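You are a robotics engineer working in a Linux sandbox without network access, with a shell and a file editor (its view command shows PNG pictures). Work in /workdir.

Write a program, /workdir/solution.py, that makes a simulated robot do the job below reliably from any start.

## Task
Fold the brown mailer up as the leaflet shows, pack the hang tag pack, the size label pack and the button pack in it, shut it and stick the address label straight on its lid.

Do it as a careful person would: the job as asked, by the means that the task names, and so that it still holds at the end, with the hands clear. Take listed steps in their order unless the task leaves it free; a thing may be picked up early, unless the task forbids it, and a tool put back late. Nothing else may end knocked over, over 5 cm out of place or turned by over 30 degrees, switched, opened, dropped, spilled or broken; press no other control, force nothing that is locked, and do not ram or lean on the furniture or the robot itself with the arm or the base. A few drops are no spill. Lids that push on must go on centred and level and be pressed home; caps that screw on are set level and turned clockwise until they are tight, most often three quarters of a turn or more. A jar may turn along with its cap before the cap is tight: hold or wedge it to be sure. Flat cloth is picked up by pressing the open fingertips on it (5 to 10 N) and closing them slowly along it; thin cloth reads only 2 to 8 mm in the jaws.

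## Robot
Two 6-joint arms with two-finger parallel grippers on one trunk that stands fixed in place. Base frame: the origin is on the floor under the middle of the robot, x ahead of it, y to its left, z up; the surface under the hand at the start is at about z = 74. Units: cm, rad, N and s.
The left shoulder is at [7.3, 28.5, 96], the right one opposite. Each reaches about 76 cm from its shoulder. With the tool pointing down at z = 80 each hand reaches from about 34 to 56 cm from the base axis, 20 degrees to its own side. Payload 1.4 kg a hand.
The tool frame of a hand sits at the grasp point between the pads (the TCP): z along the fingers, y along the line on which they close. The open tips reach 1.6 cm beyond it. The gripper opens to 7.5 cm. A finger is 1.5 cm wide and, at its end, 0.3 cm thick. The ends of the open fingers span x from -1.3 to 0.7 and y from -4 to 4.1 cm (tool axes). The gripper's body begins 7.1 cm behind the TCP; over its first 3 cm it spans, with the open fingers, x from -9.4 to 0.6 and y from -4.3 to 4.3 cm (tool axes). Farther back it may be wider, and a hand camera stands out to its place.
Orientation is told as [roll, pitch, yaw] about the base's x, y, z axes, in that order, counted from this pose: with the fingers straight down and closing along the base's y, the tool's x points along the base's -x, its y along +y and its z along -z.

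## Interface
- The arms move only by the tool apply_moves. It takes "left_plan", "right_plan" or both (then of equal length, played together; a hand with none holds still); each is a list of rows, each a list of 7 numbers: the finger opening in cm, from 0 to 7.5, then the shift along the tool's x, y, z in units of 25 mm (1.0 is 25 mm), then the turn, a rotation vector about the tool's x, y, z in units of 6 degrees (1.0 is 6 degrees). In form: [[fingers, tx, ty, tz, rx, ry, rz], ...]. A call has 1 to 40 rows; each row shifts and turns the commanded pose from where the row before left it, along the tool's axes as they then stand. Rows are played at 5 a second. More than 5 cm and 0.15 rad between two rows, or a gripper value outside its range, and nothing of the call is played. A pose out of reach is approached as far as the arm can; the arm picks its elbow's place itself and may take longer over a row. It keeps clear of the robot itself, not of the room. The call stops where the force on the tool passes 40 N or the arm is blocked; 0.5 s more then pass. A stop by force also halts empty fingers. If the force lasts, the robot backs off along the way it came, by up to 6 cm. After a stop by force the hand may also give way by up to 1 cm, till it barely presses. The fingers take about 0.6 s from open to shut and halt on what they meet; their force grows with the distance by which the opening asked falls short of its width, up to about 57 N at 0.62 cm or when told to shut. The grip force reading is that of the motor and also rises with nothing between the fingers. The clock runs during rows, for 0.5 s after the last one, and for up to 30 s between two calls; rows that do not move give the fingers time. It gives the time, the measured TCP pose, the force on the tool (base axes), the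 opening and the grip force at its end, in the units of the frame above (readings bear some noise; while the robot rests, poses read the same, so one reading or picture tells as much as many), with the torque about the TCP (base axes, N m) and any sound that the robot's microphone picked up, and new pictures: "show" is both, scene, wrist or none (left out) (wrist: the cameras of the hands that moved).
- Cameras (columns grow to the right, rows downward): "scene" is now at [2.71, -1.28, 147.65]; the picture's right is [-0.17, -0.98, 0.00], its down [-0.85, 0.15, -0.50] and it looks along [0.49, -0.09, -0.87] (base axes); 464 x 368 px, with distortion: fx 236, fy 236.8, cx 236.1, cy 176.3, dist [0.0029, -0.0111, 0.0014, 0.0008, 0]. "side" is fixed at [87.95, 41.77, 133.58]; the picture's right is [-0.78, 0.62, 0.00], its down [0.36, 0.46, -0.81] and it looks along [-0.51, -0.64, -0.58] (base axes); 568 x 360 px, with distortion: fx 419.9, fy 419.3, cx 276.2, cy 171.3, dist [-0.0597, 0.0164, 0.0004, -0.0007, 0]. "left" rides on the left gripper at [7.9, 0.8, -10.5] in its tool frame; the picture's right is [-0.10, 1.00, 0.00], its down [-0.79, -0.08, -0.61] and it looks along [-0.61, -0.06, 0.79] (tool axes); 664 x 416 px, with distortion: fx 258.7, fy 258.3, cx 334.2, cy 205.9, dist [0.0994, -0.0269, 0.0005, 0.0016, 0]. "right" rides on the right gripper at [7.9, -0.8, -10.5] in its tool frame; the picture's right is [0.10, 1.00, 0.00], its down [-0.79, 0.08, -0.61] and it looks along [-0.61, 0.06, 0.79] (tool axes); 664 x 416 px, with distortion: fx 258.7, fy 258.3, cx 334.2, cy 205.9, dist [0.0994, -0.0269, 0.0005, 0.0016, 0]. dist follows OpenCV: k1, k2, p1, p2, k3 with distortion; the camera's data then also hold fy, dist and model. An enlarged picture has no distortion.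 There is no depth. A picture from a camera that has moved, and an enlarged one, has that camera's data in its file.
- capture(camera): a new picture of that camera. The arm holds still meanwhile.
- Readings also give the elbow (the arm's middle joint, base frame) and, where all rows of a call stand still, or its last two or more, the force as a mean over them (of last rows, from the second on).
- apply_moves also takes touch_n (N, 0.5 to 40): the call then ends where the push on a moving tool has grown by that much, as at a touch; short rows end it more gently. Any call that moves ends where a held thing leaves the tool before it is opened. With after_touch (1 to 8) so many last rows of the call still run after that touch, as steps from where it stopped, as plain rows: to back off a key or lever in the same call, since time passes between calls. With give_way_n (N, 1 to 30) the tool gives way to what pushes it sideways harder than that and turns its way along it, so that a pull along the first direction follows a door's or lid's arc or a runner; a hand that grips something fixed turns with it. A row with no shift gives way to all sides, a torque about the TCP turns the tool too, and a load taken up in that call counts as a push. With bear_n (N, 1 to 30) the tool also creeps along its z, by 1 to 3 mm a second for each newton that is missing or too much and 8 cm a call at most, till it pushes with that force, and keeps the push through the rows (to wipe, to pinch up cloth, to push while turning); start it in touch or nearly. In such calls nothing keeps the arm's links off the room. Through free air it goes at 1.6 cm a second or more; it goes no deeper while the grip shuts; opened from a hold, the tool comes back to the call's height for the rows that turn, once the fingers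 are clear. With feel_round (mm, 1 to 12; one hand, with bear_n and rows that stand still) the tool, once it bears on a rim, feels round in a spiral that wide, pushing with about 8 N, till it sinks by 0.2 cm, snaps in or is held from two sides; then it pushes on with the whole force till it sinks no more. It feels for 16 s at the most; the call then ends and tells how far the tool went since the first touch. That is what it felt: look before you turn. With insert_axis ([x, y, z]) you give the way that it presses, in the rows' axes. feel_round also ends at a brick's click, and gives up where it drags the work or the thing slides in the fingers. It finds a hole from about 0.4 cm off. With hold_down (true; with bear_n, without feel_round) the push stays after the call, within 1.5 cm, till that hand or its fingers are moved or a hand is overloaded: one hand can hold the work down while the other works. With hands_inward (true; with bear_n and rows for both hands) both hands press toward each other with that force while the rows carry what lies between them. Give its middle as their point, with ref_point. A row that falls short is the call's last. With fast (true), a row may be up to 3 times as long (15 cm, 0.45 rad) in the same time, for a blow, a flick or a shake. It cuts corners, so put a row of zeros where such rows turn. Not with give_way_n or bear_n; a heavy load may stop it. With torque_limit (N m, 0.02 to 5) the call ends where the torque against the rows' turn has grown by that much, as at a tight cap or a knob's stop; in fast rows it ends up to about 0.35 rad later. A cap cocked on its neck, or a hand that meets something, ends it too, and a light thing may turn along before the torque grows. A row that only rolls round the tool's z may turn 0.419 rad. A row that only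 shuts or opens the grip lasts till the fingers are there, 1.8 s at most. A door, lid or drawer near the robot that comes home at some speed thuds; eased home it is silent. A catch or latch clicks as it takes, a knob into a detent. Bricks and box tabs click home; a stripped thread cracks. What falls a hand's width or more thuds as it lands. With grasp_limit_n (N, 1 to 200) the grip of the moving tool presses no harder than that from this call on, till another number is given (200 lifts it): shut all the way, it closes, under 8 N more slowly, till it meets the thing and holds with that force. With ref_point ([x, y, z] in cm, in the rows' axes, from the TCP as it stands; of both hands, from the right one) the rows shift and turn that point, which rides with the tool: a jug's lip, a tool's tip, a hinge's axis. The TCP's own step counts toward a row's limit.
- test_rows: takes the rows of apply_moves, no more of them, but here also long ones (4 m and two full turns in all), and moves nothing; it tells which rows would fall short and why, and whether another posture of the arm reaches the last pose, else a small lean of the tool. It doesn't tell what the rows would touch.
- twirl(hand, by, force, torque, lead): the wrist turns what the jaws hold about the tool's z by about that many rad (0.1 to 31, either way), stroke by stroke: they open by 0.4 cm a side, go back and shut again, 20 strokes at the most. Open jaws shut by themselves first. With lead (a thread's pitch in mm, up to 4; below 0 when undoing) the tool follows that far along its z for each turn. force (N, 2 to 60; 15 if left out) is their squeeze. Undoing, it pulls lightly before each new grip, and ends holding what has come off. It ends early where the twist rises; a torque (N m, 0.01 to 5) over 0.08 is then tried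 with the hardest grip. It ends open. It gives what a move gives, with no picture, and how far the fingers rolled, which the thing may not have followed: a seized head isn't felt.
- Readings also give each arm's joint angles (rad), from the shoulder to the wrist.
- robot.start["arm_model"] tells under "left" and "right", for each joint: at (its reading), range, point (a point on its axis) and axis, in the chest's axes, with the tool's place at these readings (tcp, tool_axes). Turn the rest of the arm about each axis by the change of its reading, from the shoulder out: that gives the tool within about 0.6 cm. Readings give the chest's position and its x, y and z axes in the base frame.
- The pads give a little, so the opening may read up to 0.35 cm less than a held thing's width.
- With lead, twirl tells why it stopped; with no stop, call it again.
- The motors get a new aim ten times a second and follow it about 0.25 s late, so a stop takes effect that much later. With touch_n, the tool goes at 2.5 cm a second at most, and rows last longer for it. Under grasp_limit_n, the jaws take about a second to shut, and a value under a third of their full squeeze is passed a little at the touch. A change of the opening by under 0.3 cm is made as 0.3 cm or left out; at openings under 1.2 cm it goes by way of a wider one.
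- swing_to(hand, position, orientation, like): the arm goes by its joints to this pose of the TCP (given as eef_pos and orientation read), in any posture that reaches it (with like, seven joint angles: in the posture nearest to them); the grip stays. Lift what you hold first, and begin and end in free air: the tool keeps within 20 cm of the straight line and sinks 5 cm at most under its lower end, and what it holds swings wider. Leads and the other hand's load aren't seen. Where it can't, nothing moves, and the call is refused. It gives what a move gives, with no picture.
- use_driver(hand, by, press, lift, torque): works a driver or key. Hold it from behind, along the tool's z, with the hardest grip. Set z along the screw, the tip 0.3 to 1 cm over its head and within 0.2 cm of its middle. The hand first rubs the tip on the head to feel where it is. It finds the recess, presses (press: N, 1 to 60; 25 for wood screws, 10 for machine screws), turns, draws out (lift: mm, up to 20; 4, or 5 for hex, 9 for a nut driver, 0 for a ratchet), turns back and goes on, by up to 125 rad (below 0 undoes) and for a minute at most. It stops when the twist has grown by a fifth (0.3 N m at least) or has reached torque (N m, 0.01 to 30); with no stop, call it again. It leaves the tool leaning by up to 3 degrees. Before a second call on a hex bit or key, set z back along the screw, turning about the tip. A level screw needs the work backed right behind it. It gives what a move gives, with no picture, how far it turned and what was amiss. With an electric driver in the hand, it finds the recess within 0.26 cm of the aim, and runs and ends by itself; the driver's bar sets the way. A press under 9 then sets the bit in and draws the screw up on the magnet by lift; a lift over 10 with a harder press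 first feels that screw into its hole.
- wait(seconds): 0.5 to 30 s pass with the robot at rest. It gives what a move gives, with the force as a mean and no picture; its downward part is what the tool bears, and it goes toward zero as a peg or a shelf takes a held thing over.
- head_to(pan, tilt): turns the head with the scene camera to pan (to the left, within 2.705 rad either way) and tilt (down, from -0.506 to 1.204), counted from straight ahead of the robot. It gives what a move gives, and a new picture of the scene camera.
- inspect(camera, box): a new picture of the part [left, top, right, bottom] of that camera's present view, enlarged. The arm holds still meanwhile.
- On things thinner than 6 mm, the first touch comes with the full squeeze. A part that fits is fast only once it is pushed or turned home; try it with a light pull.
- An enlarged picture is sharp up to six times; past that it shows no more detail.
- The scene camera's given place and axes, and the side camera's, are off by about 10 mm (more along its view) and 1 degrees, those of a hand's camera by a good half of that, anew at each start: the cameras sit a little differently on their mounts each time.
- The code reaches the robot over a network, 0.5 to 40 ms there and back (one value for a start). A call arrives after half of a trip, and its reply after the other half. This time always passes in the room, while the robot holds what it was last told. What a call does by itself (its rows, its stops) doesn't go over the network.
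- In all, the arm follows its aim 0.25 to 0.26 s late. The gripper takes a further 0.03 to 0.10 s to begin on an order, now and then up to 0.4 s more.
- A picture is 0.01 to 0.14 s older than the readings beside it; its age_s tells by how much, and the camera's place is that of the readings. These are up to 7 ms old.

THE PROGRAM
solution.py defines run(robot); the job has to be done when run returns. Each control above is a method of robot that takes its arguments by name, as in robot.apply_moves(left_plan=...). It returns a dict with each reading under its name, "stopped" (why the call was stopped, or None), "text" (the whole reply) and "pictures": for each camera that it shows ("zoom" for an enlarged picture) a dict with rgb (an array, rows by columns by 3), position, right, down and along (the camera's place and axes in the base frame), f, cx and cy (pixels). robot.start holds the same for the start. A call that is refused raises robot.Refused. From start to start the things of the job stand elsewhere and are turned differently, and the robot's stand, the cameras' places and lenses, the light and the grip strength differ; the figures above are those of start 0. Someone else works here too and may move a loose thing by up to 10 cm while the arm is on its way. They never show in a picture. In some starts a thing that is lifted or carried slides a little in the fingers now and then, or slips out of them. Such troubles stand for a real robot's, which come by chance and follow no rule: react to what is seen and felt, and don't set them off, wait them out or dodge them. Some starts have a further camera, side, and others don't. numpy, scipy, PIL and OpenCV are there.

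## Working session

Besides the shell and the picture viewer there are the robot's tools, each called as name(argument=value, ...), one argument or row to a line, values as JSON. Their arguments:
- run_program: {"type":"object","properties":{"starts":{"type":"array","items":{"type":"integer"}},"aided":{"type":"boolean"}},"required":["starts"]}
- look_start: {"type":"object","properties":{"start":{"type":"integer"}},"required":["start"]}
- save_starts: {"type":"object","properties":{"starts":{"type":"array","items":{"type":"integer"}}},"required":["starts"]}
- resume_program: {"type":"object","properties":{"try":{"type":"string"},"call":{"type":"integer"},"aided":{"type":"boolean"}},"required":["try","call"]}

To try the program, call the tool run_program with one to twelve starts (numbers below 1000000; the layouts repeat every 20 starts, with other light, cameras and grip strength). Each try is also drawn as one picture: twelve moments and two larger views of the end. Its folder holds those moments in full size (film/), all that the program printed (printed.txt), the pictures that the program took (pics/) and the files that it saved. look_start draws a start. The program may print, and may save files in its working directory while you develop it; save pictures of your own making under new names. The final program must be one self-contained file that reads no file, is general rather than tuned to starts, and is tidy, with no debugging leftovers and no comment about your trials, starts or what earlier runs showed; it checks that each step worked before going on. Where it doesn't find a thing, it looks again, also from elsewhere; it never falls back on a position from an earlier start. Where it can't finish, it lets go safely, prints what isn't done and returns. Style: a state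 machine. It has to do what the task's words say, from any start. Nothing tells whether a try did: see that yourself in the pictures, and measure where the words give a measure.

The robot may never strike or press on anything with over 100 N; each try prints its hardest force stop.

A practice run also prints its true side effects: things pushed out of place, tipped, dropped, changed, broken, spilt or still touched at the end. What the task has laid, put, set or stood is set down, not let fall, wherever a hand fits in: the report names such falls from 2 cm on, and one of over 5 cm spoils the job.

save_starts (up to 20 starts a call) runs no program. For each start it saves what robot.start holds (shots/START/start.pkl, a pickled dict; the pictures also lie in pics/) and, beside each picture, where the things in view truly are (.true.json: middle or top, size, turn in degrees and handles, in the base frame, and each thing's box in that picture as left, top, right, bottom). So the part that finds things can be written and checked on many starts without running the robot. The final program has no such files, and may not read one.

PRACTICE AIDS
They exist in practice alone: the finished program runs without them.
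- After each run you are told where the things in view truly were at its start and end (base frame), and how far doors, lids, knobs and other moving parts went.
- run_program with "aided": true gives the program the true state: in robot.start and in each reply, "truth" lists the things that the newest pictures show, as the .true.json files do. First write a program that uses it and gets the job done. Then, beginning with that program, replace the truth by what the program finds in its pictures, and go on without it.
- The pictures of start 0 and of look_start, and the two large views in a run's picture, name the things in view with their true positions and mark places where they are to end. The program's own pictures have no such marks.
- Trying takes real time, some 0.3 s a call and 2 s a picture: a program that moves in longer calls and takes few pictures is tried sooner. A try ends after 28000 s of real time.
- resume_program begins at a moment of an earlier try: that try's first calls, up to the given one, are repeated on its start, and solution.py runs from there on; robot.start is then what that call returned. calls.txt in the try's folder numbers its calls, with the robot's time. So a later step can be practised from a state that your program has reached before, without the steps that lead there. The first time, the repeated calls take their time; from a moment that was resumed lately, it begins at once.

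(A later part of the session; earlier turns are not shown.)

```bash
cd /workdir && cat p3_bench.py
```

```text
# ---------------------------------------------------------------- the bench

PARKED = {h: Stop(vec(25, 31 * s, TABLE + 26), down(180)) for h, s in SIDE.items()}
LOOKOUT = {h: Stop(vec(29, 20 * s - 4, TABLE + 24), yawed(-58 * s) @ ahead(28) @ down(180), 7.5) for h, s in SIDE.items()}
PACK_LOOKS = [Stop(vec(x, y, TABLE + 24), ahead(lean) @ down(180), 7.5) for x, y, lean in ((27, -28, 0), (36, -24, 25), (30, -6, 15))]
LABEL_LOOKS = [Stop(vec(x, y, TABLE + 22), ahead(20) @ down(180), 7.5) for x, y in ((38, 24), (30, 14))]
IN_SIDE_WALL = {"front ear": 89.5, "back ear": 89.5, "outer": 89.5, "top": 82, "inner": 98}
# Looks at the flat blank that calibrate the left hand: tip x, y, z from the blank, lean ahead, lean inward, camera side.
CALIBRATION_LOOKS = [
    (-4, -2, 14, 15, 45, 240), (0, 4, 16, -20, 45, 240), (-6, -3, 10, 0, -5, 220), (0, 4, 10, 35, -15, 220),
    (0, 9, 12, 5, 45, 150), (-4, 6, 13, 40, 20, 130), (-7, 6, 13, 15, -10, 90), (10, 7, 11, 35, 15, 70),
    (3, 9, 15, 35, 10, 60), (-1, 9, 13, 0, 30, 50)]


def blank_gap(pose, points):
    """The least distance from the flat blank at (x, y, yaw) to these points."""
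    local = (points - vec(*pose[:2], 0)) @ yawed(pose[2])
    return sample(OUTLINE, (local[:, :2] + GRID_ORIGIN) * GRID).min() if len(points) else np.inf


class Bench:
    """What is known of the things on the table, how they are found, and how the hands get about among them."""

    def __init__(self, robot):
        self.robot = robot
        self.hands = Hands(robot)
        self.white, self.mount, self.head_errors = {}, {}, np.zeros(6)
        self.centre, self.yaw = None, 0.0                # the mailer's frame
        self.folds = {name: 0.0 for name in PANELS}
        self.last_seen = None                            # both, as the last look found them
        self.packs = {}                                  # those on the table, by name: (centre, yaw)
        self.label = None                                # on the feeder: (centre, direction from the free end to the far one)
        self.held = {}                                   # by hand: a thing's name, and the stop at which it was taken
        self.holding = {}                                # the stop of a hand that stays on the box while the other one works
        self.table_front, self.wall, self.leaflet = 0.0, -100.0, np.zeros((0, 3))

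    # ---- frames

    def world(self, point):
        return self.centre + np.asarray(point, float) @ yawed(self.yaw).T

    def local(self, point):
        return (point - self.centre) @ yawed(self.yaw)

    def at(self, point, R, g=None, part=TIP, push=FREE):
        """The stop that puts a part of the tool at a point, all in the mailer's frame."""
        B = yawed(self.yaw)
        return Stop(self.world(point) - B @ R @ part, B @ R, g, B @ push, part)

    def where(self, h, part=TIP):
        p, R = self.hands.pose(h)
        return self.local(p + R @ part)

    def frame(self, panel, folds):
        """A panel's turn and shift from the flat blank, with some creases at other angles than now."""
        return panel_frames({**self.folds, **folds})[panel]

    def work_place(self):
        """Where the hands reach every fold (x, y, yaw), as near as feeder, leaflet and the table's edges allow."""
        dx, dy, _ = (self.hands.arm["left"].drift() + 2 * self.hands.arm["right"].drift()) / 3
        if self.folds["back"] > 30:
            return vec(40.5 + dx, max(dy - 4.5, self.wall + 37.5), 0)
        best = vec(dx + (37.2 if self.folds["left back ear"] > 75 else 35.7), dy - 4, 0)
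        fixed = np.vstack([self.feeder_points(), self.leaflet])
        places = product(np.arange(max(31, self.table_front + 7), 43, 0.5), np.arange(max(-9, self.wall + 37), 1, 0.5), [0])
        return vec(*min(places, key=lambda place: np.linalg.norm(place - best) + 10 * max(0, 1.2 - blank_gap(place, fixed))))

    def off_place(self):
        """By how many times its tolerance the mailer is off the work place."""
        off = vec(*self.centre[:2], wrap(self.yaw)) - self.work_place()
        return np.abs(off / (1.0, 1.0, 2.5)).max()

    # ---- getting about

    def feeder_points(self):
        if self.label is None:
            return np.zeros((0, 3))
        centre, yaw = self.label
        feeder = block(centre + yawed(yaw) @ vec(FEEDER_BEHIND, 0, -FEEDER[2] / 2), yaw, FEEDER, 1.5)
        return np.vstack([feeder, block(centre, yaw, LABEL, 1.5)])

    def pack_points(self, but=None):
        return np.vstack([np.zeros((0, 3))] + [block(*place, PACKS[name].size, 1.2) for name, place in self.packs.items() if name != but])

    def obstacles(self, but=None):
        frames = panel_frames(self.folds)
        mailer = [self.world(points @ frames[name][0].T + frames[name][1]) for name, points in PANEL_POINTS.items() if name != but]
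        return cKDTree(np.vstack(mailer + [self.feeder_points(), self.pack_points(but)]))

    def clearance(self, h, postures, g, obstacles, tips=True, load=0.0):
        """The least room that a hand has in these postures; load is the radius of what it holds."""
        hands, least = self.hands, np.inf
        others, their_radii = hands.arm[OTHER[h]].spheres(hands.want[OTHER[h]], hands.opening[OTHER[h]])
        for q in postures:
            centres, radii = hands.arm[h].spheres(q, g, tips)
            if load:
                centres, radii = np.vstack([centres, hands.arm[h].true_pose(q)[0]]), np.r_[radii, load]
            x, y, z = centres.T
            gaps = [z - TABLE + 0.5, y - self.wall - 1, np.maximum(x - PLATFORM_FRONT, z - PLATFORM_TOP), obstacles.query(centres)[0] - 0.3,
                    (np.linalg.norm(centres[:, None] - others, axis=2) - their_radii).min(1) - 1]
            least = min(least, (np.min(gaps, 0) - radii).min())
        return least

    def room_at(self, h, stops, obstacles, tips=False):
        """The least room that a hand has at these stops, or far below zero where it doesn't reach one."""
        hands, least = self.hands, np.inf
        for stop in stops:
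            if (least := min(least, hands.leeway(h, stop, 0.1))) < -3:
                return least
        return min(least, self.clearance(h, [hands.solve(h, stop.p, stop.R, hands.want[h]) for stop in stops], stops[0].g, obstacles, tips))

    def eased(self, h, stop):
        """The stop with the tool leaning as much farther ahead as the arm needs to reach it."""
        point = stop.p + stop.R @ stop.part
        leaning = (stop._replace(p=point - R @ stop.part, R=R) for R in (ahead(lean) @ stop.R for lean in range(0, 40, 5)))
        return next((option for option in leaning if self.hands.reaches(h, option, 0.02)), stop)

    def travel(self, h, stop, load=0.0):
        """Takes a hand through free air to a stop, by the simplest way that has room."""
        hands, arm, obstacles = self.hands, self.hands.arm[h], self.obstacles()
        g = hands.opening[h] if stop.g is None else stop.g
        start, end = hands.want[h], hands.solve(h, stop.p, stop.R, hands.want[h])
        if np.abs(end - start).max() < 0.01 and g == hands.opening[h]:
            return

        def shifted(q, *shift):
            p, R = arm.true_pose(q)
            return arm.solve(p + shift, R, q)[0]

        def routes():
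            yield [end]
            aside = hands.solve(h, *PARKED[h][:2], start)
            for up, back, out in ((5, 0, 0), (10, 3, 0), (6, 6, 0), (6, 2, 8), (16, 5, 0), (10, 8, 10)):
                first, last = (shifted(q, -back, out * SIDE[h], up) for q in (start, end))
                yield from ([first, end], [last, end], [first, last, end], [first, aside, last, end])

        def room(route):
            if any(q[2] < arm.STRAIGHTEST for q in route[:-1]):
                return -np.inf
            legs = [np.linspace(a, b, int(np.abs(b - a).max() / 0.1) + 3)[1:] for a, b in zip([start] + route, route)]
            return self.clearance(h, np.vstack(legs), max(g, hands.width(h)), obstacles, load=load)

        enough, best = min(2.0, room([start]) - 0.2, self.clearance(h, [end], max(g, hands.width(h)), obstacles, load=load) - 0.2), None
        for route in routes():
            found = room(route)
            if best is None or found > best[0] + 0.1:
                best = found, route
            if found >= enough:
                break
        hands.swing(h, best[1], g)
        if np.linalg.norm(hands.pose(h)[0] - stop.p) > 2.5:
            hands.resync(h)
            raise Trouble(f"the {h} hand was held back on its way")

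    def move(self, h, stops, **how):
        return self.hands.move(**{h: stops}, **how)

    def steer(self, h, stops):
        """Goes from stop to stop, and pushes the harder the more the hand has lagged so far."""
        more = np.zeros(3)
        for stop in stops:
            self.move(h, stop._replace(push=stop.push + more))
            p, R = self.hands.pose(h)
            more = np.clip(more + 1.3 * (stop.p - p + (stop.R - R) @ stop.part), -6, 6)

    def park(self):
        for h in SIDE:
            self.travel(h, PARKED[h])

    # ---- looking

    def head_view(self, picture):
        view = View(picture, self.white.get("scene"))
        self.white["scene"] = view.white
        view.p, view.R = head_pose(view, self.head_errors)
        return view

    def overview(self):
        self.hands.last = self.robot.head_to(pan=0.0, tilt=1.05)
        return self.head_view(self.hands.last["pictures"]["scene"])

    def close_up(self, overview, points, border=4):
        pixels = overview.pixels(np.asarray(points))
        low, high = pixels.min(0) - border, pixels.max(0) + border
        half = max((high - low) / overview.size).clip(1 / 6, 1) * overview.size / 2
        middle = np.clip((low + high) / 2, half, overview.size - half)
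        box = [int(x) for x in np.r_[middle - half, middle + half]]
        return self.head_view(self.robot.inspect(camera="scene", box=box)["pictures"]["zoom"])

    def hand_view(self, h):
        self.hands.last = self.hands.rest(h, rows=1, show="wrist")
        view, (p, R) = View(self.hands.last["pictures"][h], self.white[h]), self.hands.pose(h)
        place, axes = mounted(self.mount[h], self.hands.arm[h].errors)
        view.p, view.R = p + R @ place, R @ axes
        return view

    def find_blank(self, with_head=False):
        overview = self.overview()
        self.centre, self.yaw, share = search_blank(overview)
        if share < 0.5:
            raise Trouble("the flat mailer is not in view")
        view = self.close_up(overview, self.world([(u, v, 0) for *_, outline in PANELS.values() for u, v in outline]))
        self.centre, self.yaw, errors, share = fit_blank(view, self.centre, self.yaw, with_head)
        self.head_errors += errors
        return share

    def calibrate_hand(self, h):
        """Fits an arm's errors to what its camera sees of the flat blank; gives the share of the rim that fits."""
        hands, shots = self.hands, []
        middle = np.clip(self.centre, (35, -6, TABLE), (41, 1, TABLE))
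        stops = [Stop(middle + vec(x, y * SIDE[h], z) - tool(h, *lean) @ TIP, tool(h, *lean), 7.5) for x, y, z, *lean in CALIBRATION_LOOKS]
        for stop in stops + [LOOKOUT[h]]:
            self.travel(h, stop)
            shots.append((hands.rest(h, show="wrist")["pictures"][h], hands.joints(h)))
        self.white[h] = np.median([View(picture).white for picture, _ in shots], 0)
        shots = [(View(picture, self.white[h]), q) for picture, q in shots]
        p, R = hands.reading(h)
        self.mount[h] = R.T @ (shots[-1][0].p - p), R.T @ shots[-1][0].R
        hands.arm[h].errors, share = fit_arm(hands.arm[h], shots, self.mount[h], hands.width(h), self.centre, self.yaw)
        self.travel(h, PARKED[h])
        return share

    def find_bounds(self):
        """The table's front edge, the wall at its right edge and the foot of the leaflet."""
        self.table_front, self.wall, self.leaflet = table_bounds(self.overview())

    def spot(self, search, fit, h=None):
        """The first of a search's finds that an exact fit bears out, in the view of a hand or in close-ups from the head."""
        view = self.hand_view(h) if h else self.overview()
        for rough in search(view):
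            if found := fit(view if h else self.close_up(view, block(*rough, (14, 14, 2))), *rough):
                return found

    def find_packs(self, names):
        """Looks for these packs with the head, and for those that it misses with the right hand's camera."""
        self.park()
        self.packs = {name: place for name, place in self.packs.items() if name not in names}
        for stop in [None] + PACK_LOOKS:
            for name in [name for name in names if name not in self.packs]:
                if stop:
                    self.travel("right", stop)
                if found := self.spot(lambda view: search_pack(view, name), lambda view, *rough: fit_pack(view, name, *rough), stop and "right"):
                    self.packs[name] = found

    def find_label(self):
        """Looks for the label on its feeder with the head, and if need be with the left hand's camera."""
        self.park()
        for stop in [None] + LABEL_LOOKS:
            if stop:
                self.travel("left", stop)
            if found := self.spot(search_label, fit_label, stop and "left"):
                self.label = found
                return
        raise Trouble("the label is not in view")

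    def locked(self, h):
        return self.folds[h + " outer"] > 80 and self.folds[h + " top"] + self.folds[h + " inner"] > 160

    def loose_creases(self):
        """All creases but those that a finished side wall holds."""
        fixed = [name for h in SIDE if self.locked(h) for name in ("front", "back", *(f"{h} {part}" for part in IN_SIDE_WALL))]
        return [name for name in NAMES if name not in fixed]

    def look(self, *changed):
        """Measures the mailer's place and creases with the head and the free hands; the changed creases may stand at any angle.

        Gives the head's view.
        """
        free = [h for h in SIDE if h not in self.holding]
        for h in free:
            self.travel(h, LOOKOUT[h]._replace(g=None if h in self.held else 7.5))
        guesses = [np.r_[self.centre[:2], self.yaw, [self.folds[name] for name in NAMES]]]
        if self.last_seen is not None and abs(self.last_seen - guesses[0]).max() > 5:
            guesses.append(self.last_seen)
        overview = self.overview()
        extent = np.vstack([Shape(x).corners for x in guesses + [shift_mailer(CardView(overview), guesses[0])]])
        views = [self.close_up(overview, extent, 10)] + [self.hand_view(h) for h in free]
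        uncovered = 0.8 if self.holding else 1.0
        x, share = track_mailer(views, guesses, changed)
        if share < 0.8 * uncovered:
            x, share = max((x, share), track_mailer(views, guesses, [*changed, *self.loose_creases()]), key=lambda fit: fit[1])
        if share < 0.55 * uncovered:
            raise Trouble("the mailer is not clearly seen")
        self.last_seen, self.centre, self.yaw, self.folds = x, vec(*x[:2], TABLE), x[2], dict(zip(NAMES, x[3:]))
        for h in filter(self.locked, SIDE):
            self.folds.update({f"{h} {part}": angle for part, angle in IN_SIDE_WALL.items()}, front=89)
        return views[0]
```

run_program(
  starts=[143,144,145,146,148,149,150,152,154,155,157,158],
  aided=true,
)

```text
start 143: the program ran to its end; ended at 1202 s after 842 calls; force stops 3, the hardest at 40 N; side effects: none; picture: runs/128_start143/film.png
truly, at the start (base frame, cm): brown mailer middle [34.1, -11.2, 74.1], turned -82.0 degrees; hang tag pack middle [38.6, -40.7, 74.8], turned 157.0 degrees; brown mailer inside top [34.5, -11.2, 74.3], turned -82.0 degrees; size label pack middle [51.0, -29.2, 74.8], turned -43.0 degrees; button pack middle [22.4, -32.6, 74.8], turned -121.0 degrees; address label middle [43.8, 24.6, 81.5], turned -97.0 degrees; brown mailer left front ear middle [24.0, -1.5, 74.1], turned to -0.0 degrees (shut 90.0, open 0.0); brown mailer left outer wall middle [32.4, 0.7, 74.1], turned to -0.0 degrees (shut 90.0, open 0.0); brown mailer left wall top middle [32.0, 4.1, 74.1], turned to 0.0 degrees (shut 90.0, open 0.0); brown mailer left inner wall middle [31.5, 7.5, 74.1], turned to 0.0 degrees (shut 90.0, open 0.0); brown mailer front wall middle [25.4, -12.4, 74.1], turned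 to 0.0 degrees (shut 90.0, open 0.0); brown mailer right front ear middle [27.0, -23.3, 74.1], turned to -0.0 degrees (shut 90.0, open 0.0); brown mailer left back ear middle [41.2, 0.9, 74.1], turned to 0.0 degrees (shut 90.0, open 0.0); brown mailer right wall top middle [36.2, -26.5, 74.1], turned to 0.0 degrees (shut 90.0, open 0.0); brown mailer right outer wall middle [35.7, -23.1, 74.1], turned to -0.0 degrees (shut 90.0, open 0.0); brown mailer right inner wall middle [36.6, -29.9, 74.1], turned to 0.0 degrees (shut 90.0, open 0.0)
truly, at the end (base frame, cm): brown mailer middle [42.5, -6.6, 74.1], turned -98.0 degrees; hang tag pack middle [43.1, -6.6, 75.1], turned -107.0 degrees; brown mailer inside top [42.9, -6.6, 74.3], turned -98.0 degrees; size label pack middle [43.0, -6.6, 76.8], turned 83.0 degrees; button pack middle [43.3, -6.5, 78.5], turned -97.0 degrees; address label middle [43.2, 21.1, 76.7], turned 6.0 degrees; brown mailer right wall top middle [41.3, -15.0, 80.5], turned to 77.2 degrees (shut 90.0, open 0.0); brown mailer right front ear middle [38.2, -14.6, 77.2], turned to 89.5 degrees (shut 90.0, open 0.0); brown mailer right outer wall middle [41.3, -15.3, 77.3], turned to 89.7 degrees (shut 90.0, open 0.0); brown mailer right inner wall middle [41.4, -14.6, 77.5], turned to 102.0 degrees (shut 90.0, open 0.0); brown mailer right lid wing middle [41.6, -13.9, 77.9], turned to 97.0 degrees (shut 90.0, open 0.0); brown mailer left wall top middle [43.7, 1.9, 80.5], turned to 86.2 degrees (shut 90.0, open 0.0); brown mailer left front ear middle [40.6, 2.3, 77.2], turned to 89.5 degrees (shut 90.0, open 0.0); brown mailer right back ear middle [44.4, -15.4, 77.1], turned to 89.5 degrees (shut 90.0, open 0.0); brown mailer left outer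 wall middle [43.8, 2.2, 77.3], turned to 89.6 degrees (shut 90.0, open 0.0); brown mailer left lid wing middle [43.7, 1.0, 77.9], turned to 91.4 degrees (shut 90.0, open 0.0)
truly, parts that move: brown mailer left front ear turns from 90 (shut) to 0 (open) degrees: -0 at the start, -23.2 to 90.2 on the way, 89.5 at the end; brown mailer left outer wall turns from 90 (shut) to 0 (open) degrees: -0 at the start, -0.2 to 90.4 on the way, 89.6 at the end; brown mailer left wall top turns from 90 (shut) to 0 (open) degrees: 0 at the start, 0 to 87.3 on the way, 86.2 at the end; brown mailer left inner wall turns from 90 (shut) to 0 (open) degrees: 0 at the start, -0.4 to 126.7 on the way, 93.2 at the end; brown mailer front wall turns from 90 (shut) to 0 (open) degrees: 0 at the start, 0 to 145.1 on the way, 89.3 at the end; brown mailer right front ear turns from 90 (shut) to 0 (open) degrees: -0 at the start, -23.2 to 101.9 on the way, 89.5 at the end; brown mailer left back ear turns from 90 (shut) to 0 (open) degrees: 0 at the start, 0 to 161.5 on the way, 89.5 at the end; brown mailer right wall top turns from 90 (shut) to 0 (open) degrees: 0 at the start, -1 to 80 on the way, 77.2 at the end

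start 144: the program ran to its end; ended at 1168 s after 805 calls; force stops 0; side effects: none; picture: runs/128_start144/film.png
truly, at the start (base frame, cm): brown mailer middle [38.0, -3.7, 74.1], turned -127.0 degrees; hang tag pack middle [46.7, -35.3, 74.8], turned -75.0 degrees; brown mailer inside top [38.3, -3.9, 74.3], turned -127.0 degrees; size label pack middle [64.9, -29.2, 74.8], turned 131.0 degrees; button pack middle [36.4, -32.3, 74.8], turned -118.0 degrees; address label middle [52.1, 21.1, 81.5], turned -96.0 degrees; brown mailer right inner wall middle [26.7, -18.9, 74.1], turned to 0.0 degrees (shut 90.0, open 0.0); yellow t-shirt middle [41.0, 47.3, 76.6], its own corners (two of the hem, then the upper outer ends) [[46.6, 51.8, 76.0], [46.3, 48.6, 74.5], [40.7, 50.1, 74.5], [46.4, 36.9, 74.5]], the middle of its top edge [37.6, 45.7, 74.8], 23% lying open; brown mailer right wall top middle [28.7, -16.1, 74.1], turned to 0.0 degrees (shut 90.0, open 0.0); brown mailer right back ear middle [38.4, -17.7, 74.1], turned to 0.0 degrees (shut 90.0, open 0.0); brown mailer right outer wall middle [30.8, -13.3, 74.1], turned to -0.0 degrees (shut 90.0, open 0.0); brown mailer right lid wing middle [46.0, -22.1, 74.1], turned to 0.0 degrees (shut 90.0, open 0.0); brown mailer right front ear middle [24.5, -7.4, 74.1], turned to -0.0 degrees (shut 90.0, open 0.0); shirt tray middle [52.0, 46.5, 76.0], turned -90.0 degrees; brown mailer back wall middle [45.0, -8.9, 74.1], turned to -0.0 degrees (shut 90.0, open 0.0); brown mailer lid middle [52.0, -14.0, 74.1], turned to -0.0 degrees (shut 90.0, open 0.0)
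truly, at the end (base frame, cm): brown mailer middle [42.3, -5.8, 74.1], turned -93.0 degrees; hang tag pack middle [42.7, -5.5, 75.1], turned 86.0 degrees; brown mailer inside top [42.7, -5.8, 74.3], turned -93.0 degrees; size label pack middle [43.0, -5.6, 76.8], turned -94.0 degrees; button pack middle [42.7, -5.5, 78.5], turned 86.0 degrees; address label middle [42.9, -8.1, 80.4], turned -93.0 degrees; brown mailer right wall top middle [41.8, -14.3, 80.5], turned to 87.6 degrees (shut 90.0, open 0.0); brown mailer right front ear middle [38.6, -14.1, 77.2], turned to 89.5 degrees (shut 90.0, open 0.0); brown mailer left wall top middle [42.8, 2.7, 80.5], turned to 87.8 degrees (shut 90.0, open 0.0); brown mailer right outer wall middle [41.8, -14.6, 77.3], turned to 89.6 degrees (shut 90.0, open 0.0); brown mailer right lid wing middle [42.0, -13.3, 77.9], turned to 94.5 degrees (shut 90.0, open 0.0); brown mailer right inner wall middle [41.8, -13.9, 77.4], turned to 91.8 degrees (shut 90.0, open 0.0); brown mailer left front ear middle [39.7, 2.9, 77.2], turned to 89.5 degrees (shut 90.0, open 0.0); brown mailer left outer wall middle [42.9, 3.0, 77.3], turned to 89.6 degrees (shut 90.0, open 0.0); brown mailer right back ear middle [44.9, -14.5, 77.1], turned to 89.5 degrees (shut 90.0, open 0.0); brown mailer left lid wing middle [42.9, 1.7, 77.9], turned to 93.8 degrees (shut 90.0, open 0.0)
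truly, parts that move: brown mailer right inner wall turns from 90 (shut) to 0 (open) degrees: 0 at the start, -0.3 to 123.8 on the way, 91.8 at the end; brown mailer right wall top turns from 90 (shut) to 0 (open) degrees: 0 at the start, -0.8 to 94.2 on the way, 87.6 at the end; brown mailer right back ear turns from 90 (shut) to 0 (open) degrees: 0 at the start, 0 to 163.5 on the way, 89.5 at the end; brown mailer right outer wall turns from 90 (shut) to 0 (open) degrees: -0 at the start, -0.1 to 90.9 on the way, 89.6 at the end; brown mailer right lid wing turns from 90 (shut) to 0 (open) degrees: 0 at the start, 0 to 172 on the way, 94.5 at the end; brown mailer right front ear turns from 90 (shut) to 0 (open) degrees: -0 at the start, -22.4 to 101.7 on the way, 89.5 at the end; brown mailer back wall turns from 90 (shut) to 0 (open) degrees: -0 at the start, -0.1 to 91.2 on the way, 91.1 at the end; brown mailer lid turns from 90 (shut) to 0 (open) degrees: -0 at the start, -1.5 to 91.3 on the way, 91.3 at the end

start 145: the program ran to its end; ended at 1163 s after 799 calls; force stops 1, the hardest at 40 N; side effects: none; picture: runs/128_start145/film.png
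truly, at the start (base frame, cm): brown mailer middle [33.2, 3.2, 74.1], turned -105.0 degrees; hang tag pack middle [57.9, -18.5, 74.8], turned -118.0 degrees; brown mailer inside top [33.6, 3.1, 74.3], turned -105.0 degrees; size label pack middle [41.3, -28.3, 74.8], turned 16.0 degrees; button pack middle [28.8, -24.4, 74.8], turned 23.0 degrees; address label middle [46.8, 27.4, 81.5], turned -67.0 degrees; brown mailer left front ear middle [27.7, 16.1, 74.1], turned to -0.0 degrees (shut 90.0, open 0.0); brown mailer left outer wall middle [36.4, 14.8, 74.1], turned to -0.0 degrees (shut 90.0, open 0.0); brown mailer front wall middle [24.7, 5.5, 74.1], turned to 0.0 degrees (shut 90.0, open 0.0); brown mailer left wall top middle [37.3, 18.1, 74.1], turned to 0.0 degrees (shut 90.0, open 0.0); brown mailer left inner wall middle [38.2, 21.4, 74.1], turned to 0.0 degrees (shut 90.0, open 0.0); brown mailer left back ear middle [44.5, 11.5, 74.1], turned to 0.0 degrees (shut 90.0, open 0.0); brown mailer back wall middle [41.7, 0.9, 74.1], turned to -0.0 degrees (shut 90.0, open 0.0); brown mailer right inner wall middle [28.2, -15.1, 74.1], turned to 0.0 degrees (shut 90.0, open 0.0); brown mailer right front ear middle [22.0, -5.1, 74.1], turned to -0.0 degrees (shut 90.0, open 0.0); brown mailer right outer wall middle [30.1, -8.4, 74.1], turned to -0.0 degrees (shut 90.0, open 0.0)
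truly, at the end (base frame, cm): brown mailer middle [42.1, -3.3, 74.1], turned -95.0 degrees; hang tag pack middle [42.6, -3.3, 75.1], turned 85.0 degrees; brown mailer inside top [42.5, -3.4, 74.3], turned -95.0 degrees; size label pack middle [42.6, -3.2, 76.8], turned 85.0 degrees; button pack middle [42.6, -3.2, 78.5], turned 85.0 degrees; address label middle [42.4, -5.6, 80.4], turned -95.0 degrees; brown mailer left wall top middle [42.8, 5.2, 80.5], turned to 85.2 degrees (shut 90.0, open 0.0); brown mailer right wall top middle [41.4, -11.8, 80.5], turned to 79.6 degrees (shut 90.0, open 0.0); brown mailer left front ear middle [39.6, 5.4, 77.2], turned to 89.5 degrees (shut 90.0, open 0.0); brown mailer right front ear middle [38.2, -11.6, 77.2], turned to 89.5 degrees (shut 90.0, open 0.0); brown mailer left outer wall middle [42.8, 5.5, 77.3], turned to 89.6 degrees (shut 90.0, open 0.0); brown mailer left lid wing middle [42.8, 4.1, 77.9], turned to 94.4 degrees (shut 90.0, open 0.0); brown mailer left inner wall middle [42.8, 4.8, 77.4], turned to 94.1 degrees (shut 90.0, open 0.0); brown mailer right outer wall middle [41.3, -12.2, 77.3], turned to 89.6 degrees (shut 90.0, open 0.0); brown mailer right inner wall middle [41.4, -11.5, 77.5], turned to 99.7 degrees (shut 90.0, open 0.0); brown mailer right lid wing middle [41.6, -10.9, 77.9], turned to 93.9 degrees (shut 90.0, open 0.0)
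truly, parts that move: brown mailer left front ear turns from 90 (shut) to 0 (open) degrees: -0 at the start, -21.6 to 92.6 on the way, 89.5 at the end; brown mailer left outer wall turns from 90 (shut) to 0 (open) degrees: -0 at the start, -0.1 to 90.9 on the way, 89.6 at the end; brown mailer front wall turns from 90 (shut) to 0 (open) degrees: 0 at the start, 0 to 144.5 on the way, 89.3 at the end; brown mailer left wall top turns from 90 (shut) to 0 (open) degrees: 0 at the start, -1.1 to 85.8 on the way, 85.2 at the end; brown mailer left inner wall turns from 90 (shut) to 0 (open) degrees: 0 at the start, -0.2 to 127.8 on the way, 94.1 at the end; brown mailer left back ear turns from 90 (shut) to 0 (open) degrees: 0 at the start, 0 to 161.2 on the way, 89.5 at the end; brown mailer back wall turns from 90 (shut) to 0 (open) degrees: -0 at the start, -0.3 to 91.2 on the way, 91.1 at the end; brown mailer right inner wall turns from 90 (shut) to 0 (open) degrees: 0 at the start, -0.1 to 122.9 on the way, 99.7 at the end

start 146: the program ran to its end; ended at 1197 s after 805 calls; force stops 0; side effects: none; picture: runs/128_start146/film.png
truly, at the start (base frame, cm): brown mailer middle [42.5, 5.0, 74.1], turned -91.0 degrees; hang tag pack middle [53.8, -18.3, 74.8], turned -93.0 degrees; brown mailer inside top [42.9, 4.9, 74.3], turned -91.0 degrees; size label pack middle [64.3, -17.3, 74.8], turned 109.0 degrees; button pack middle [42.9, -37.3, 74.8], turned -13.0 degrees; address label middle [51.4, 26.0, 81.5], turned -100.0 degrees; brown mailer right front ear middle [33.6, -5.9, 74.1], turned to -0.0 degrees (shut 90.0, open 0.0); brown mailer right inner wall middle [42.1, -14.0, 74.1], turned to 0.0 degrees (shut 90.0, open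 0.0); brown mailer right wall top middle [42.2, -10.5, 74.1], turned to 0.0 degrees (shut 90.0, open 0.0); brown mailer right outer wall middle [42.3, -7.0, 74.1], turned to -0.0 degrees (shut 90.0, open 0.0); yellow t-shirt middle [41.0, 52.3, 76.6], its own corners (two of the hem, then the upper outer ends) [[46.6, 56.8, 76.0], [46.3, 53.6, 74.5], [40.7, 55.1, 74.5], [46.4, 41.9, 74.5]], the middle of its top edge [37.5, 50.7, 74.8], 23% lying open; brown mailer front wall middle [33.7, 5.1, 74.1], turned to 0.0 degrees (shut 90.0, open 0.0); brown mailer right back ear middle [50.9, -6.2, 74.1], turned to 0.0 degrees (shut 90.0, open 0.0); shirt tray middle [52.0, 51.5, 76.0], turned -90.0 degrees; brown mailer left inner wall middle [42.9, 23.9, 74.1], turned to 0.0 degrees (shut 90.0, open 0.0); brown mailer back wall middle [51.3, 4.8, 74.1], turned to -0.0 degrees (shut 90.0, open 0.0)
truly, at the end (base frame, cm): brown mailer middle [42.9, -6.6, 74.1], turned -94.0 degrees; hang tag pack middle [43.5, -6.5, 75.1], turned 86.0 degrees; brown mailer inside top [43.3, -6.6, 74.3], turned -94.0 degrees; size label pack middle [43.4, -6.6, 76.8], turned 86.0 degrees; button pack middle [43.6, -6.4, 78.5], turned 86.0 degrees; address label middle [43.4, -8.8, 80.4], turned -94.0 degrees; brown mailer right wall top middle [42.4, -15.1, 80.5], turned to 77.7 degrees (shut 90.0, open 0.0); brown mailer right front ear middle [39.2, -14.8, 77.2], turned to 89.5 degrees (shut 90.0, open 0.0); brown mailer left wall top middle [43.5, 1.9, 80.5], turned to 79.6 degrees (shut 90.0, open 0.0); brown mailer right outer wall middle [42.4, -15.4, 77.3], turned to 89.7 degrees (shut 90.0, open 0.0); brown mailer right lid wing middle [42.5, -14.1, 77.9], turned to 94.4 degrees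 (shut 90.0, open 0.0); brown mailer right inner wall middle [42.4, -14.7, 77.5], turned to 101.5 degrees (shut 90.0, open 0.0); brown mailer left front ear middle [40.3, 2.1, 77.2], turned to 89.5 degrees (shut 90.0, open 0.0); brown mailer right back ear middle [45.5, -15.2, 77.1], turned to 89.5 degrees (shut 90.0, open 0.0); brown mailer left outer wall middle [43.5, 2.3, 77.3], turned to 89.6 degrees (shut 90.0, open 0.0); brown mailer left inner wall middle [43.4, 1.6, 77.5], turned to 99.6 degrees (shut 90.0, open 0.0)
truly, parts that move: brown mailer right front ear turns from 90 (shut) to 0 (open) degrees: -0 at the start, -26.5 to 101.3 on the way, 89.5 at the end; brown mailer right inner wall turns from 90 (shut) to 0 (open) degrees: 0 at the start, 0 to 123.1 on the way, 101.5 at the end; brown mailer right wall top turns from 90 (shut) to 0 (open) degrees: 0 at the start, -0.6 to 80.7 on the way, 77.7 at the end; brown mailer right outer wall turns from 90 (shut) to 0 (open) degrees: -0 at the start, -0.1 to 91.1 on the way, 89.7 at the end; brown mailer front wall turns from 90 (shut) to 0 (open) degrees: 0 at the start, 0 to 146.4 on the way, 89.3 at the end; brown mailer right back ear turns from 90 (shut) to 0 (open) degrees: 0 at the start, 0 to 162.6 on the way, 89.5 at the end; brown mailer left inner wall turns from 90 (shut) to 0 (open) degrees: 0 at the start, 0 to 125.3 on the way, 99.6 at the end; brown mailer back wall turns from 90 (shut) to 0 (open) degrees: -0 at the start, -0.1 to 91.3 on the way, 91.1 at the end

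start 148: the program ran to its end; ended at 1167 s after 790 calls; force stops 0; side effects: none; picture: runs/128_start148/film.png
truly, at the start (base frame, cm): brown mailer middle [39.3, 2.0, 74.1], turned -83.0 degrees; hang tag pack middle [46.1, -33.8, 74.8], turned -62.0 degrees; brown mailer inside top [39.7, 2.0, 74.3], turned -83.0 degrees; size label pack middle [57.6, -24.2, 74.8], turned -120.0 degrees; button pack middle [67.1, -19.1, 74.8], turned 32.0 degrees; address label middle [51.5, 24.6, 81.5], turned -96.0 degrees; brown mailer left front ear middle [29.3, 11.8, 74.1], turned to -0.0 degrees (shut 90.0, open 0.0); brown mailer left outer wall middle [37.8, 13.9, 74.1], turned to -0.0 degrees (shut 90.0, open 0.0); brown mailer left wall top middle [37.3, 17.4, 74.1], turned to 0.0 degrees (shut 90.0, open 0.0); brown mailer front wall middle [30.6, 0.9, 74.1], turned to 0.0 degrees (shut 90.0, open 0.0); brown mailer left inner wall middle [36.9, 20.8, 74.1], turned to 0.0 degrees (shut 90.0, open 0.0); brown mailer left back ear middle [46.5, 14.0, 74.1], turned to 0.0 degrees (shut 90.0, open 0.0); brown mailer right front ear middle [32.0, -10.0, 74.1], turned to -0.0 degrees (shut 90.0, open 0.0); brown mailer back wall middle [48.0, 3.1, 74.1], turned to -0.0 degrees (shut 90.0, open 0.0); brown mailer right wall top middle [41.2, -13.4, 74.1], turned to 0.0 degrees (shut 90.0, open 0.0); brown mailer right inner wall middle [41.6, -16.8, 74.1], turned to 0.0 degrees (shut 90.0, open 0.0)
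truly, at the end (base frame, cm): brown mailer middle [40.7, -3.8, 74.1], turned -93.0 degrees; hang tag pack middle [41.4, -3.7, 75.1], turned 87.0 degrees; brown mailer inside top [41.1, -3.8, 74.3], turned -93.0 degrees; size label pack middle [41.5, -4.2, 76.8], turned 86.0 degrees; button pack middle [41.5, -3.9, 78.5], turned 87.0 degrees; address label middle [41.5, -6.2, 80.4], turned -93.0 degrees; brown mailer right wall top middle [40.2, -12.3, 80.5], turned to 75.6 degrees (shut 90.0, open 0.0); brown mailer left wall top middle [41.1, 4.7, 80.5], turned to 77.6 degrees (shut 90.0, open 0.0); brown mailer right front ear middle [37.1, -12.1, 77.2], turned to 89.5 degrees (shut 90.0, open 0.0); brown mailer left front ear middle [37.9, 4.9, 77.2], turned to 89.5 degrees (shut 90.0, open 0.0); brown mailer right outer wall middle [40.2, -12.6, 77.3], turned to 89.7 degrees (shut 90.0, open 0.0); brown mailer right inner wall middle [40.2, -11.9, 77.5], turned to 103.6 degrees (shut 90.0, open 0.0); brown mailer right lid wing middle [40.4, -11.4, 77.9], turned to 92.2 degrees (shut 90.0, open 0.0); brown mailer left outer wall middle [41.1, 5.1, 77.3], turned to 89.7 degrees (shut 90.0, open 0.0); brown mailer left inner wall middle [41.1, 4.3, 77.5], turned to 101.6 degrees (shut 90.0, open 0.0); brown mailer left lid wing middle [41.2, 3.7, 77.9], turned to 93.9 degrees (shut 90.0, open 0.0)
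truly, parts that move: brown mailer left front ear turns from 90 (shut) to 0 (open) degrees: -0 at the start, -21.3 to 94.4 on the way, 89.5 at the end; brown mailer left outer wall turns from 90 (shut) to 0 (open) degrees: -0 at the start, -0.1 to 91.3 on the way, 89.7 at the end; brown mailer left wall top turns from 90 (shut) to 0 (open) degrees: 0 at the start, -1.1 to 79.6 on the way, 77.6 at the end; brown mailer front wall turns from 90 (shut) to 0 (open) degrees: 0 at the start, 0 to 144.4 on the way, 89.4 at the end; brown mailer left inner wall turns from 90 (shut) to 0 (open) degrees: 0 at the start, -0.4 to 127.7 on the way, 101.6 at the end; brown mailer left back ear turns from 90 (shut) to 0 (open) degrees: 0 at the start, 0 to 160 on the way, 89.5 at the end; brown mailer right front ear turns from 90 (shut) to 0 (open) degrees: -0 at the start, -21.3 to 101.4 on the way, 89.5 at the end; brown mailer back wall turns from 90 (shut) to 0 (open) degrees: -0 at the start, -0.2 to 91.2 on the way, 91 at the end

start 149: the program ran to its end; ended at 1285 s after 871 calls; force stops 2, the hardest at 40 N; side effects: none; picture: runs/128_start149/film.png
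truly, at the start (base frame, cm): brown mailer middle [39.2, 0.7, 74.1], turned -84.0 degrees; hang tag pack middle [48.7, -31.8, 74.8], turned 155.0 degrees; brown mailer inside top [39.6, 0.7, 74.3], turned -84.0 degrees; size label pack middle [55.3, -17.5, 74.8], turned -117.0 degrees; button pack middle [30.2, -20.9, 74.8], turned -93.0 degrees; address label middle [50.1, 25.4, 81.5], turned -56.0 degrees; brown mailer left front ear middle [29.4, 10.7, 74.1], turned to -0.0 degrees (shut 90.0, open 0.0); brown mailer left outer wall middle [37.9, 12.6, 74.1], turned to -0.0 degrees (shut 90.0, open 0.0); brown mailer left wall top middle [37.5, 16.1, 74.1], turned to 0.0 degrees (shut 90.0, open 0.0); brown mailer right inner wall middle [41.2, -18.1, 74.1], turned to 0.0 degrees (shut 90.0, open 0.0); brown mailer right wall top middle [40.8, -14.7, 74.1], turned to 0.0 degrees (shut 90.0, open 0.0); brown mailer right front ear middle [31.7, -11.2, 74.1], turned to -0.0 degrees (shut 90.0, open 0.0); brown mailer front wall middle [30.4, -0.2, 74.1], turned to 0.0 degrees (shut 90.0, open 0.0); brown mailer left inner wall middle [37.1, 19.5, 74.1], turned to 0.0 degrees (shut 90.0, open 0.0); brown mailer right outer wall middle [40.4, -11.2, 74.1], turned to -0.0 degrees (shut 90.0, open 0.0); brown mailer left back ear middle [46.6, 12.5, 74.1], turned to 0.0 degrees (shut 90.0, open 0.0)
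truly, at the end (base frame, cm): brown mailer middle [41.0, -3.4, 74.1], turned -97.0 degrees; hang tag pack middle [41.7, -2.9, 75.1], turned -99.0 degrees; brown mailer inside top [41.4, -3.4, 74.3], turned -97.0 degrees; size label pack middle [41.7, -3.2, 76.8], turned 83.0 degrees; button pack middle [41.8, -3.3, 78.5], turned -97.0 degrees; address label middle [41.3, -5.5, 80.4], turned -97.0 degrees; brown mailer right wall top middle [40.0, -11.8, 80.5], turned to 78.5 degrees (shut 90.0, open 0.0); brown mailer left wall top middle [42.1, 5.1, 80.5], turned to 77.5 degrees (shut 90.0, open 0.0); brown mailer left front ear middle [38.9, 5.5, 77.2], turned to 89.5 degrees (shut 90.0, open 0.0); brown mailer right front ear middle [36.8, -11.4, 77.2], turned to 89.5 degrees (shut 90.0, open 0.0); brown mailer right outer wall middle [39.9, -12.2, 77.3], turned to 89.7 degrees (shut 90.0, open 0.0); brown mailer left outer wall middle [42.1, 5.4, 77.3], turned to 89.7 degrees (shut 90.0, open 0.0); brown mailer right inner wall middle [40.0, -11.5, 77.5], turned to 100.7 degrees (shut 90.0, open 0.0); brown mailer left lid wing middle [42.1, 4.0, 77.9], turned to 94.8 degrees (shut 90.0, open 0.0); brown mailer right lid wing middle [40.2, -10.9, 77.9], turned to 94.2 degrees (shut 90.0, open 0.0); brown mailer left inner wall middle [42.0, 4.7, 77.5], turned to 101.7 degrees (shut 90.0, open 0.0)
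truly, parts that move: brown mailer left front ear turns from 90 (shut) to 0 (open) degrees: -0 at the start, -27.8 to 90.1 on the way, 89.5 at the end; brown mailer left outer wall turns from 90 (shut) to 0 (open) degrees: -0 at the start, -0.1 to 90.4 on the way, 89.7 at the end; brown mailer left wall top turns from 90 (shut) to 0 (open) degrees: 0 at the start, -1.2 to 79.8 on the way, 77.5 at the end; brown mailer right inner wall turns from 90 (shut) to 0 (open) degrees: 0 at the start, 0 to 122.3 on the way, 100.7 at the end; brown mailer right wall top turns from 90 (shut) to 0 (open) degrees: 0 at the start, -1 to 81.8 on the way, 78.5 at the end; brown mailer right front ear turns from 90 (shut) to 0 (open) degrees: -0 at the start, -27.8 to 101.6 on the way, 89.5 at the end; brown mailer front wall turns from 90 (shut) to 0 (open) degrees: 0 at the start, 0 to 146.9 on the way, 89.4 at the end; brown mailer left inner wall turns from 90 (shut) to 0 (open) degrees: 0 at the start, -0.1 to 127.9 on the way, 101.7 at the end

start 150: the program ran to its end; ended at 1231 s after 844 calls; force stops 0; side effects: none; picture: runs/128_start150/film.png
truly, at the start (base frame, cm): brown mailer middle [38.8, 2.1, 74.1], turned -89.0 degrees; hang tag pack middle [52.0, -21.9, 74.8], turned 55.0 degrees; brown mailer inside top [39.2, 2.1, 74.3], turned -89.0 degrees; size label pack middle [52.2, -33.2, 74.8], turned 134.0 degrees; button pack middle [34.8, -28.5, 74.8], turned -106.0 degrees; address label middle [56.8, 24.7, 81.5], turned -63.0 degrees; brown mailer right inner wall middle [39.3, -16.8, 74.1], turned to 0.0 degrees (shut 90.0, open 0.0); brown mailer right wall top middle [39.2, -13.4, 74.1], turned to 0.0 degrees (shut 90.0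, open 0.0); brown mailer right outer wall middle [39.1, -9.9, 74.1], turned to -0.0 degrees (shut 90.0, open 0.0); brown mailer right front ear middle [30.4, -9.1, 74.1], turned to -0.0 degrees (shut 90.0, open 0.0); brown mailer right back ear middle [47.7, -8.7, 74.1], turned to 0.0 degrees (shut 90.0, open 0.0); brown mailer left front ear middle [29.8, 12.9, 74.1], turned to -0.0 degrees (shut 90.0, open 0.0); brown mailer front wall middle [30.0, 1.9, 74.1], turned to -0.0 degrees (shut 90.0, open 0.0); brown mailer left outer wall middle [38.5, 14.1, 74.1], turned to -0.0 degrees (shut 90.0, open 0.0); brown mailer left wall top middle [38.4, 17.6, 74.1], turned to 0.0 degrees (shut 90.0, open 0.0); brown mailer right lid wing middle [56.5, -7.5, 74.1], turned to 0.0 degrees (shut 90.0, open 0.0)
truly, at the end (base frame, cm): brown mailer middle [42.0, -5.8, 74.1], turned -94.0 degrees; hang tag pack middle [42.6, -5.6, 75.1], turned 87.0 degrees; brown mailer inside top [42.4, -5.8, 74.3], turned -94.0 degrees; size label pack middle [42.8, -5.7, 76.8], turned -94.0 degrees; button pack middle [42.7, -5.7, 78.5], turned 86.0 degrees; address label middle [42.4, -8.0, 80.4], turned -94.0 degrees; brown mailer right wall top middle [41.4, -14.3, 80.5], turned to 74.7 degrees (shut 90.0, open 0.0); brown mailer left wall top middle [42.6, 2.7, 80.5], turned to 78.4 degrees (shut 90.0, open 0.0); brown mailer right front ear middle [38.3, -14.1, 77.2], turned to 89.5 degrees (shut 90.0, open 0.0); brown mailer left front ear middle [39.4, 2.9, 77.2], turned to 89.5 degrees (shut 90.0, open 0.0); brown mailer right outer wall middle [41.4, -14.6, 77.3], turned to 89.8 degrees (shut 90.0, open 0.0); brown mailer right inner wall middle [41.5, -13.9, 77.5], turned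 to 104.4 degrees (shut 90.0, open 0.0); brown mailer right lid wing middle [41.6, -13.4, 77.9], turned to 92.5 degrees (shut 90.0, open 0.0); brown mailer left outer wall middle [42.6, 3.0, 77.3], turned to 89.7 degrees (shut 90.0, open 0.0); brown mailer left inner wall middle [42.6, 2.3, 77.5], turned to 100.8 degrees (shut 90.0, open 0.0); brown mailer left lid wing middle [42.7, 1.8, 77.9], turned to 93.1 degrees (shut 90.0, open 0.0)
truly, parts that move: brown mailer right inner wall turns from 90 (shut) to 0 (open) degrees: 0 at the start, -0.1 to 123.6 on the way, 104.4 at the end; brown mailer right wall top turns from 90 (shut) to 0 (open) degrees: 0 at the start, -0.9 to 80.1 on the way, 74.7 at the end; brown mailer right outer wall turns from 90 (shut) to 0 (open) degrees: -0 at the start, -0.2 to 90.5 on the way, 89.8 at the end; brown mailer right front ear turns from 90 (shut) to 0 (open) degrees: -0 at the start, -24.1 to 101.8 on the way, 89.5 at the end; brown mailer right back ear turns from 90 (shut) to 0 (open) degrees: 0 at the start, 0 to 161.6 on the way, 89.5 at the end; brown mailer left front ear turns from 90 (shut) to 0 (open) degrees: -0 at the start, -24.1 to 91.2 on the way, 89.5 at the end; brown mailer front wall turns from 90 (shut) to 0 (open) degrees: -0 at the start, -0 to 145.4 on the way, 89.4 at the end; brown mailer left outer wall turns from 90 (shut) to 0 (open) degrees: -0 at the start, -0.1 to 90.6 on the way, 89.7 at the end

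start 152: the program ran to its end; ended at 1151 s after 796 calls; force stops 0; side effects: none; picture: runs/128_start152/film.png
truly, at the start (base frame, cm): brown mailer middle [43.3, 2.2, 74.1], turned -95.0 degrees; hang tag pack middle [50.1, -26.3, 74.8], turned -69.0 degrees; brown mailer inside top [43.7, 2.2, 74.3], turned -95.0 degrees; size label pack middle [59.8, -18.9, 74.8], turned 42.0 degrees; button pack middle [30.1, -30.5, 74.8], turned -67.0 degrees; address label middle [50.5, 25.9, 81.5], turned -54.0 degrees; brown mailer front wall middle [34.5, 2.9, 74.1], turned to 0.0 degrees (shut 90.0, open 0.0); brown mailer left front ear middle [35.5, 13.9, 74.1], turned to -0.0 degrees (shut 90.0, open 0.0); brown mailer left outer wall middle [44.2, 14.2, 74.1], turned to -0.0 degrees (shut 90.0, open 0.0); brown mailer left wall top middle [44.5, 17.7, 74.1], turned to 0.0 degrees (shut 90.0, open 0.0); brown mailer right front ear middle [33.8, -8.0, 74.1], turned to -0.0 degrees (shut 90.0, open 0.0); brown mailer left inner wall middle [44.8, 21.1, 74.1], turned to 0.0 degrees (shut 90.0, open 0.0); brown mailer right outer wall middle [42.3, -9.7, 74.1], turned to -0.0 degrees (shut 90.0, open 0.0); brown mailer back wall middle [52.1, 1.5, 74.1], turned to -0.0 degrees (shut 90.0, open 0.0); brown mailer left back ear middle [52.8, 12.5, 74.1], turned to 0.0 degrees (shut 90.0, open 0.0); brown mailer right inner wall middle [41.8, -16.6, 74.1], turned to 0.0 degrees (shut 90.0, open 0.0)
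truly, at the end (base frame, cm): brown mailer middle [41.2, -4.1, 74.1], turned -96.0 degrees; hang tag pack middle [42.0, -4.3, 75.1], turned 84.0 degrees; brown mailer inside top [41.6, -4.2, 74.3], turned -96.0 degrees; size label pack middle [41.9, -4.3, 76.8], turned 84.0 degrees; button pack middle [41.9, -4.1, 78.5], turned 84.0 degrees; address label middle [41.8, -6.6, 80.4], turned -96.0 degrees; brown mailer right wall top middle [40.3, -12.6, 80.5], turned to 89.2 degrees (shut 90.0, open 0.0); brown mailer left wall top middle [42.2, 4.3, 80.5], turned to 78.4 degrees (shut 90.0, open 0.0); brown mailer left front ear middle [39.0, 4.7, 77.2], turned to 89.5 degrees (shut 90.0, open 0.0); brown mailer right front ear middle [37.2, -12.3, 77.2], turned to 89.5 degrees (shut 90.0, open 0.0); brown mailer right outer wall middle [40.3, -12.9, 77.3], turned to 89.6 degrees (shut 90.0, open 0.0); brown mailer left outer wall middle [42.2, 4.6, 77.3], turned to 89.7 degrees (shut 90.0, open 0.0); brown mailer left lid wing middle [42.2, 3.5, 77.9], turned to 90.3 degrees (shut 90.0, open 0.0); brown mailer right lid wing middle [40.5, -11.8, 77.9], turned to 90.3 degrees (shut 90.0, open 0.0); brown mailer left inner wall middle [42.1, 3.9, 77.5], turned to 100.9 degrees (shut 90.0, open 0.0); brown mailer right inner wall middle [40.4, -12.2, 77.4], turned to 90.1 degrees (shut 90.0, open 0.0)
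truly, parts that move: brown mailer front wall turns from 90 (shut) to 0 (open) degrees: 0 at the start, 0 to 145.1 on the way, 89.4 at the end; brown mailer left front ear turns from 90 (shut) to 0 (open) degrees: -0 at the start, -23.1 to 91.8 on the way, 89.5 at the end; brown mailer left outer wall turns from 90 (shut) to 0 (open) degrees: -0 at the start, -0.1 to 90.8 on the way, 89.7 at the end; brown mailer left wall top turns from 90 (shut) to 0 (open) degrees: 0 at the start, -1.2 to 80.3 on the way, 78.4 at the end; brown mailer right front ear turns from 90 (shut) to 0 (open) degrees: -0 at the start, -23.1 to 101 on the way, 89.5 at the end; brown mailer left inner wall turns from 90 (shut) to 0 (open) degrees: 0 at the start, -0.3 to 126.1 on the way, 100.9 at the end; brown mailer right outer wall turns from 90 (shut) to 0 (open) degrees: -0 at the start, -0.1 to 91.4 on the way, 89.6 at the end; brown mailer back wall turns from 90 (shut) to 0 (open) degrees: -0 at the start, -0.1 to 91.2 on the way, 91 at the end

start 154: the program ran to its end; ended at 1134 s after 771 calls; force stops 0; side effects: none; picture: runs/128_start154/film.png
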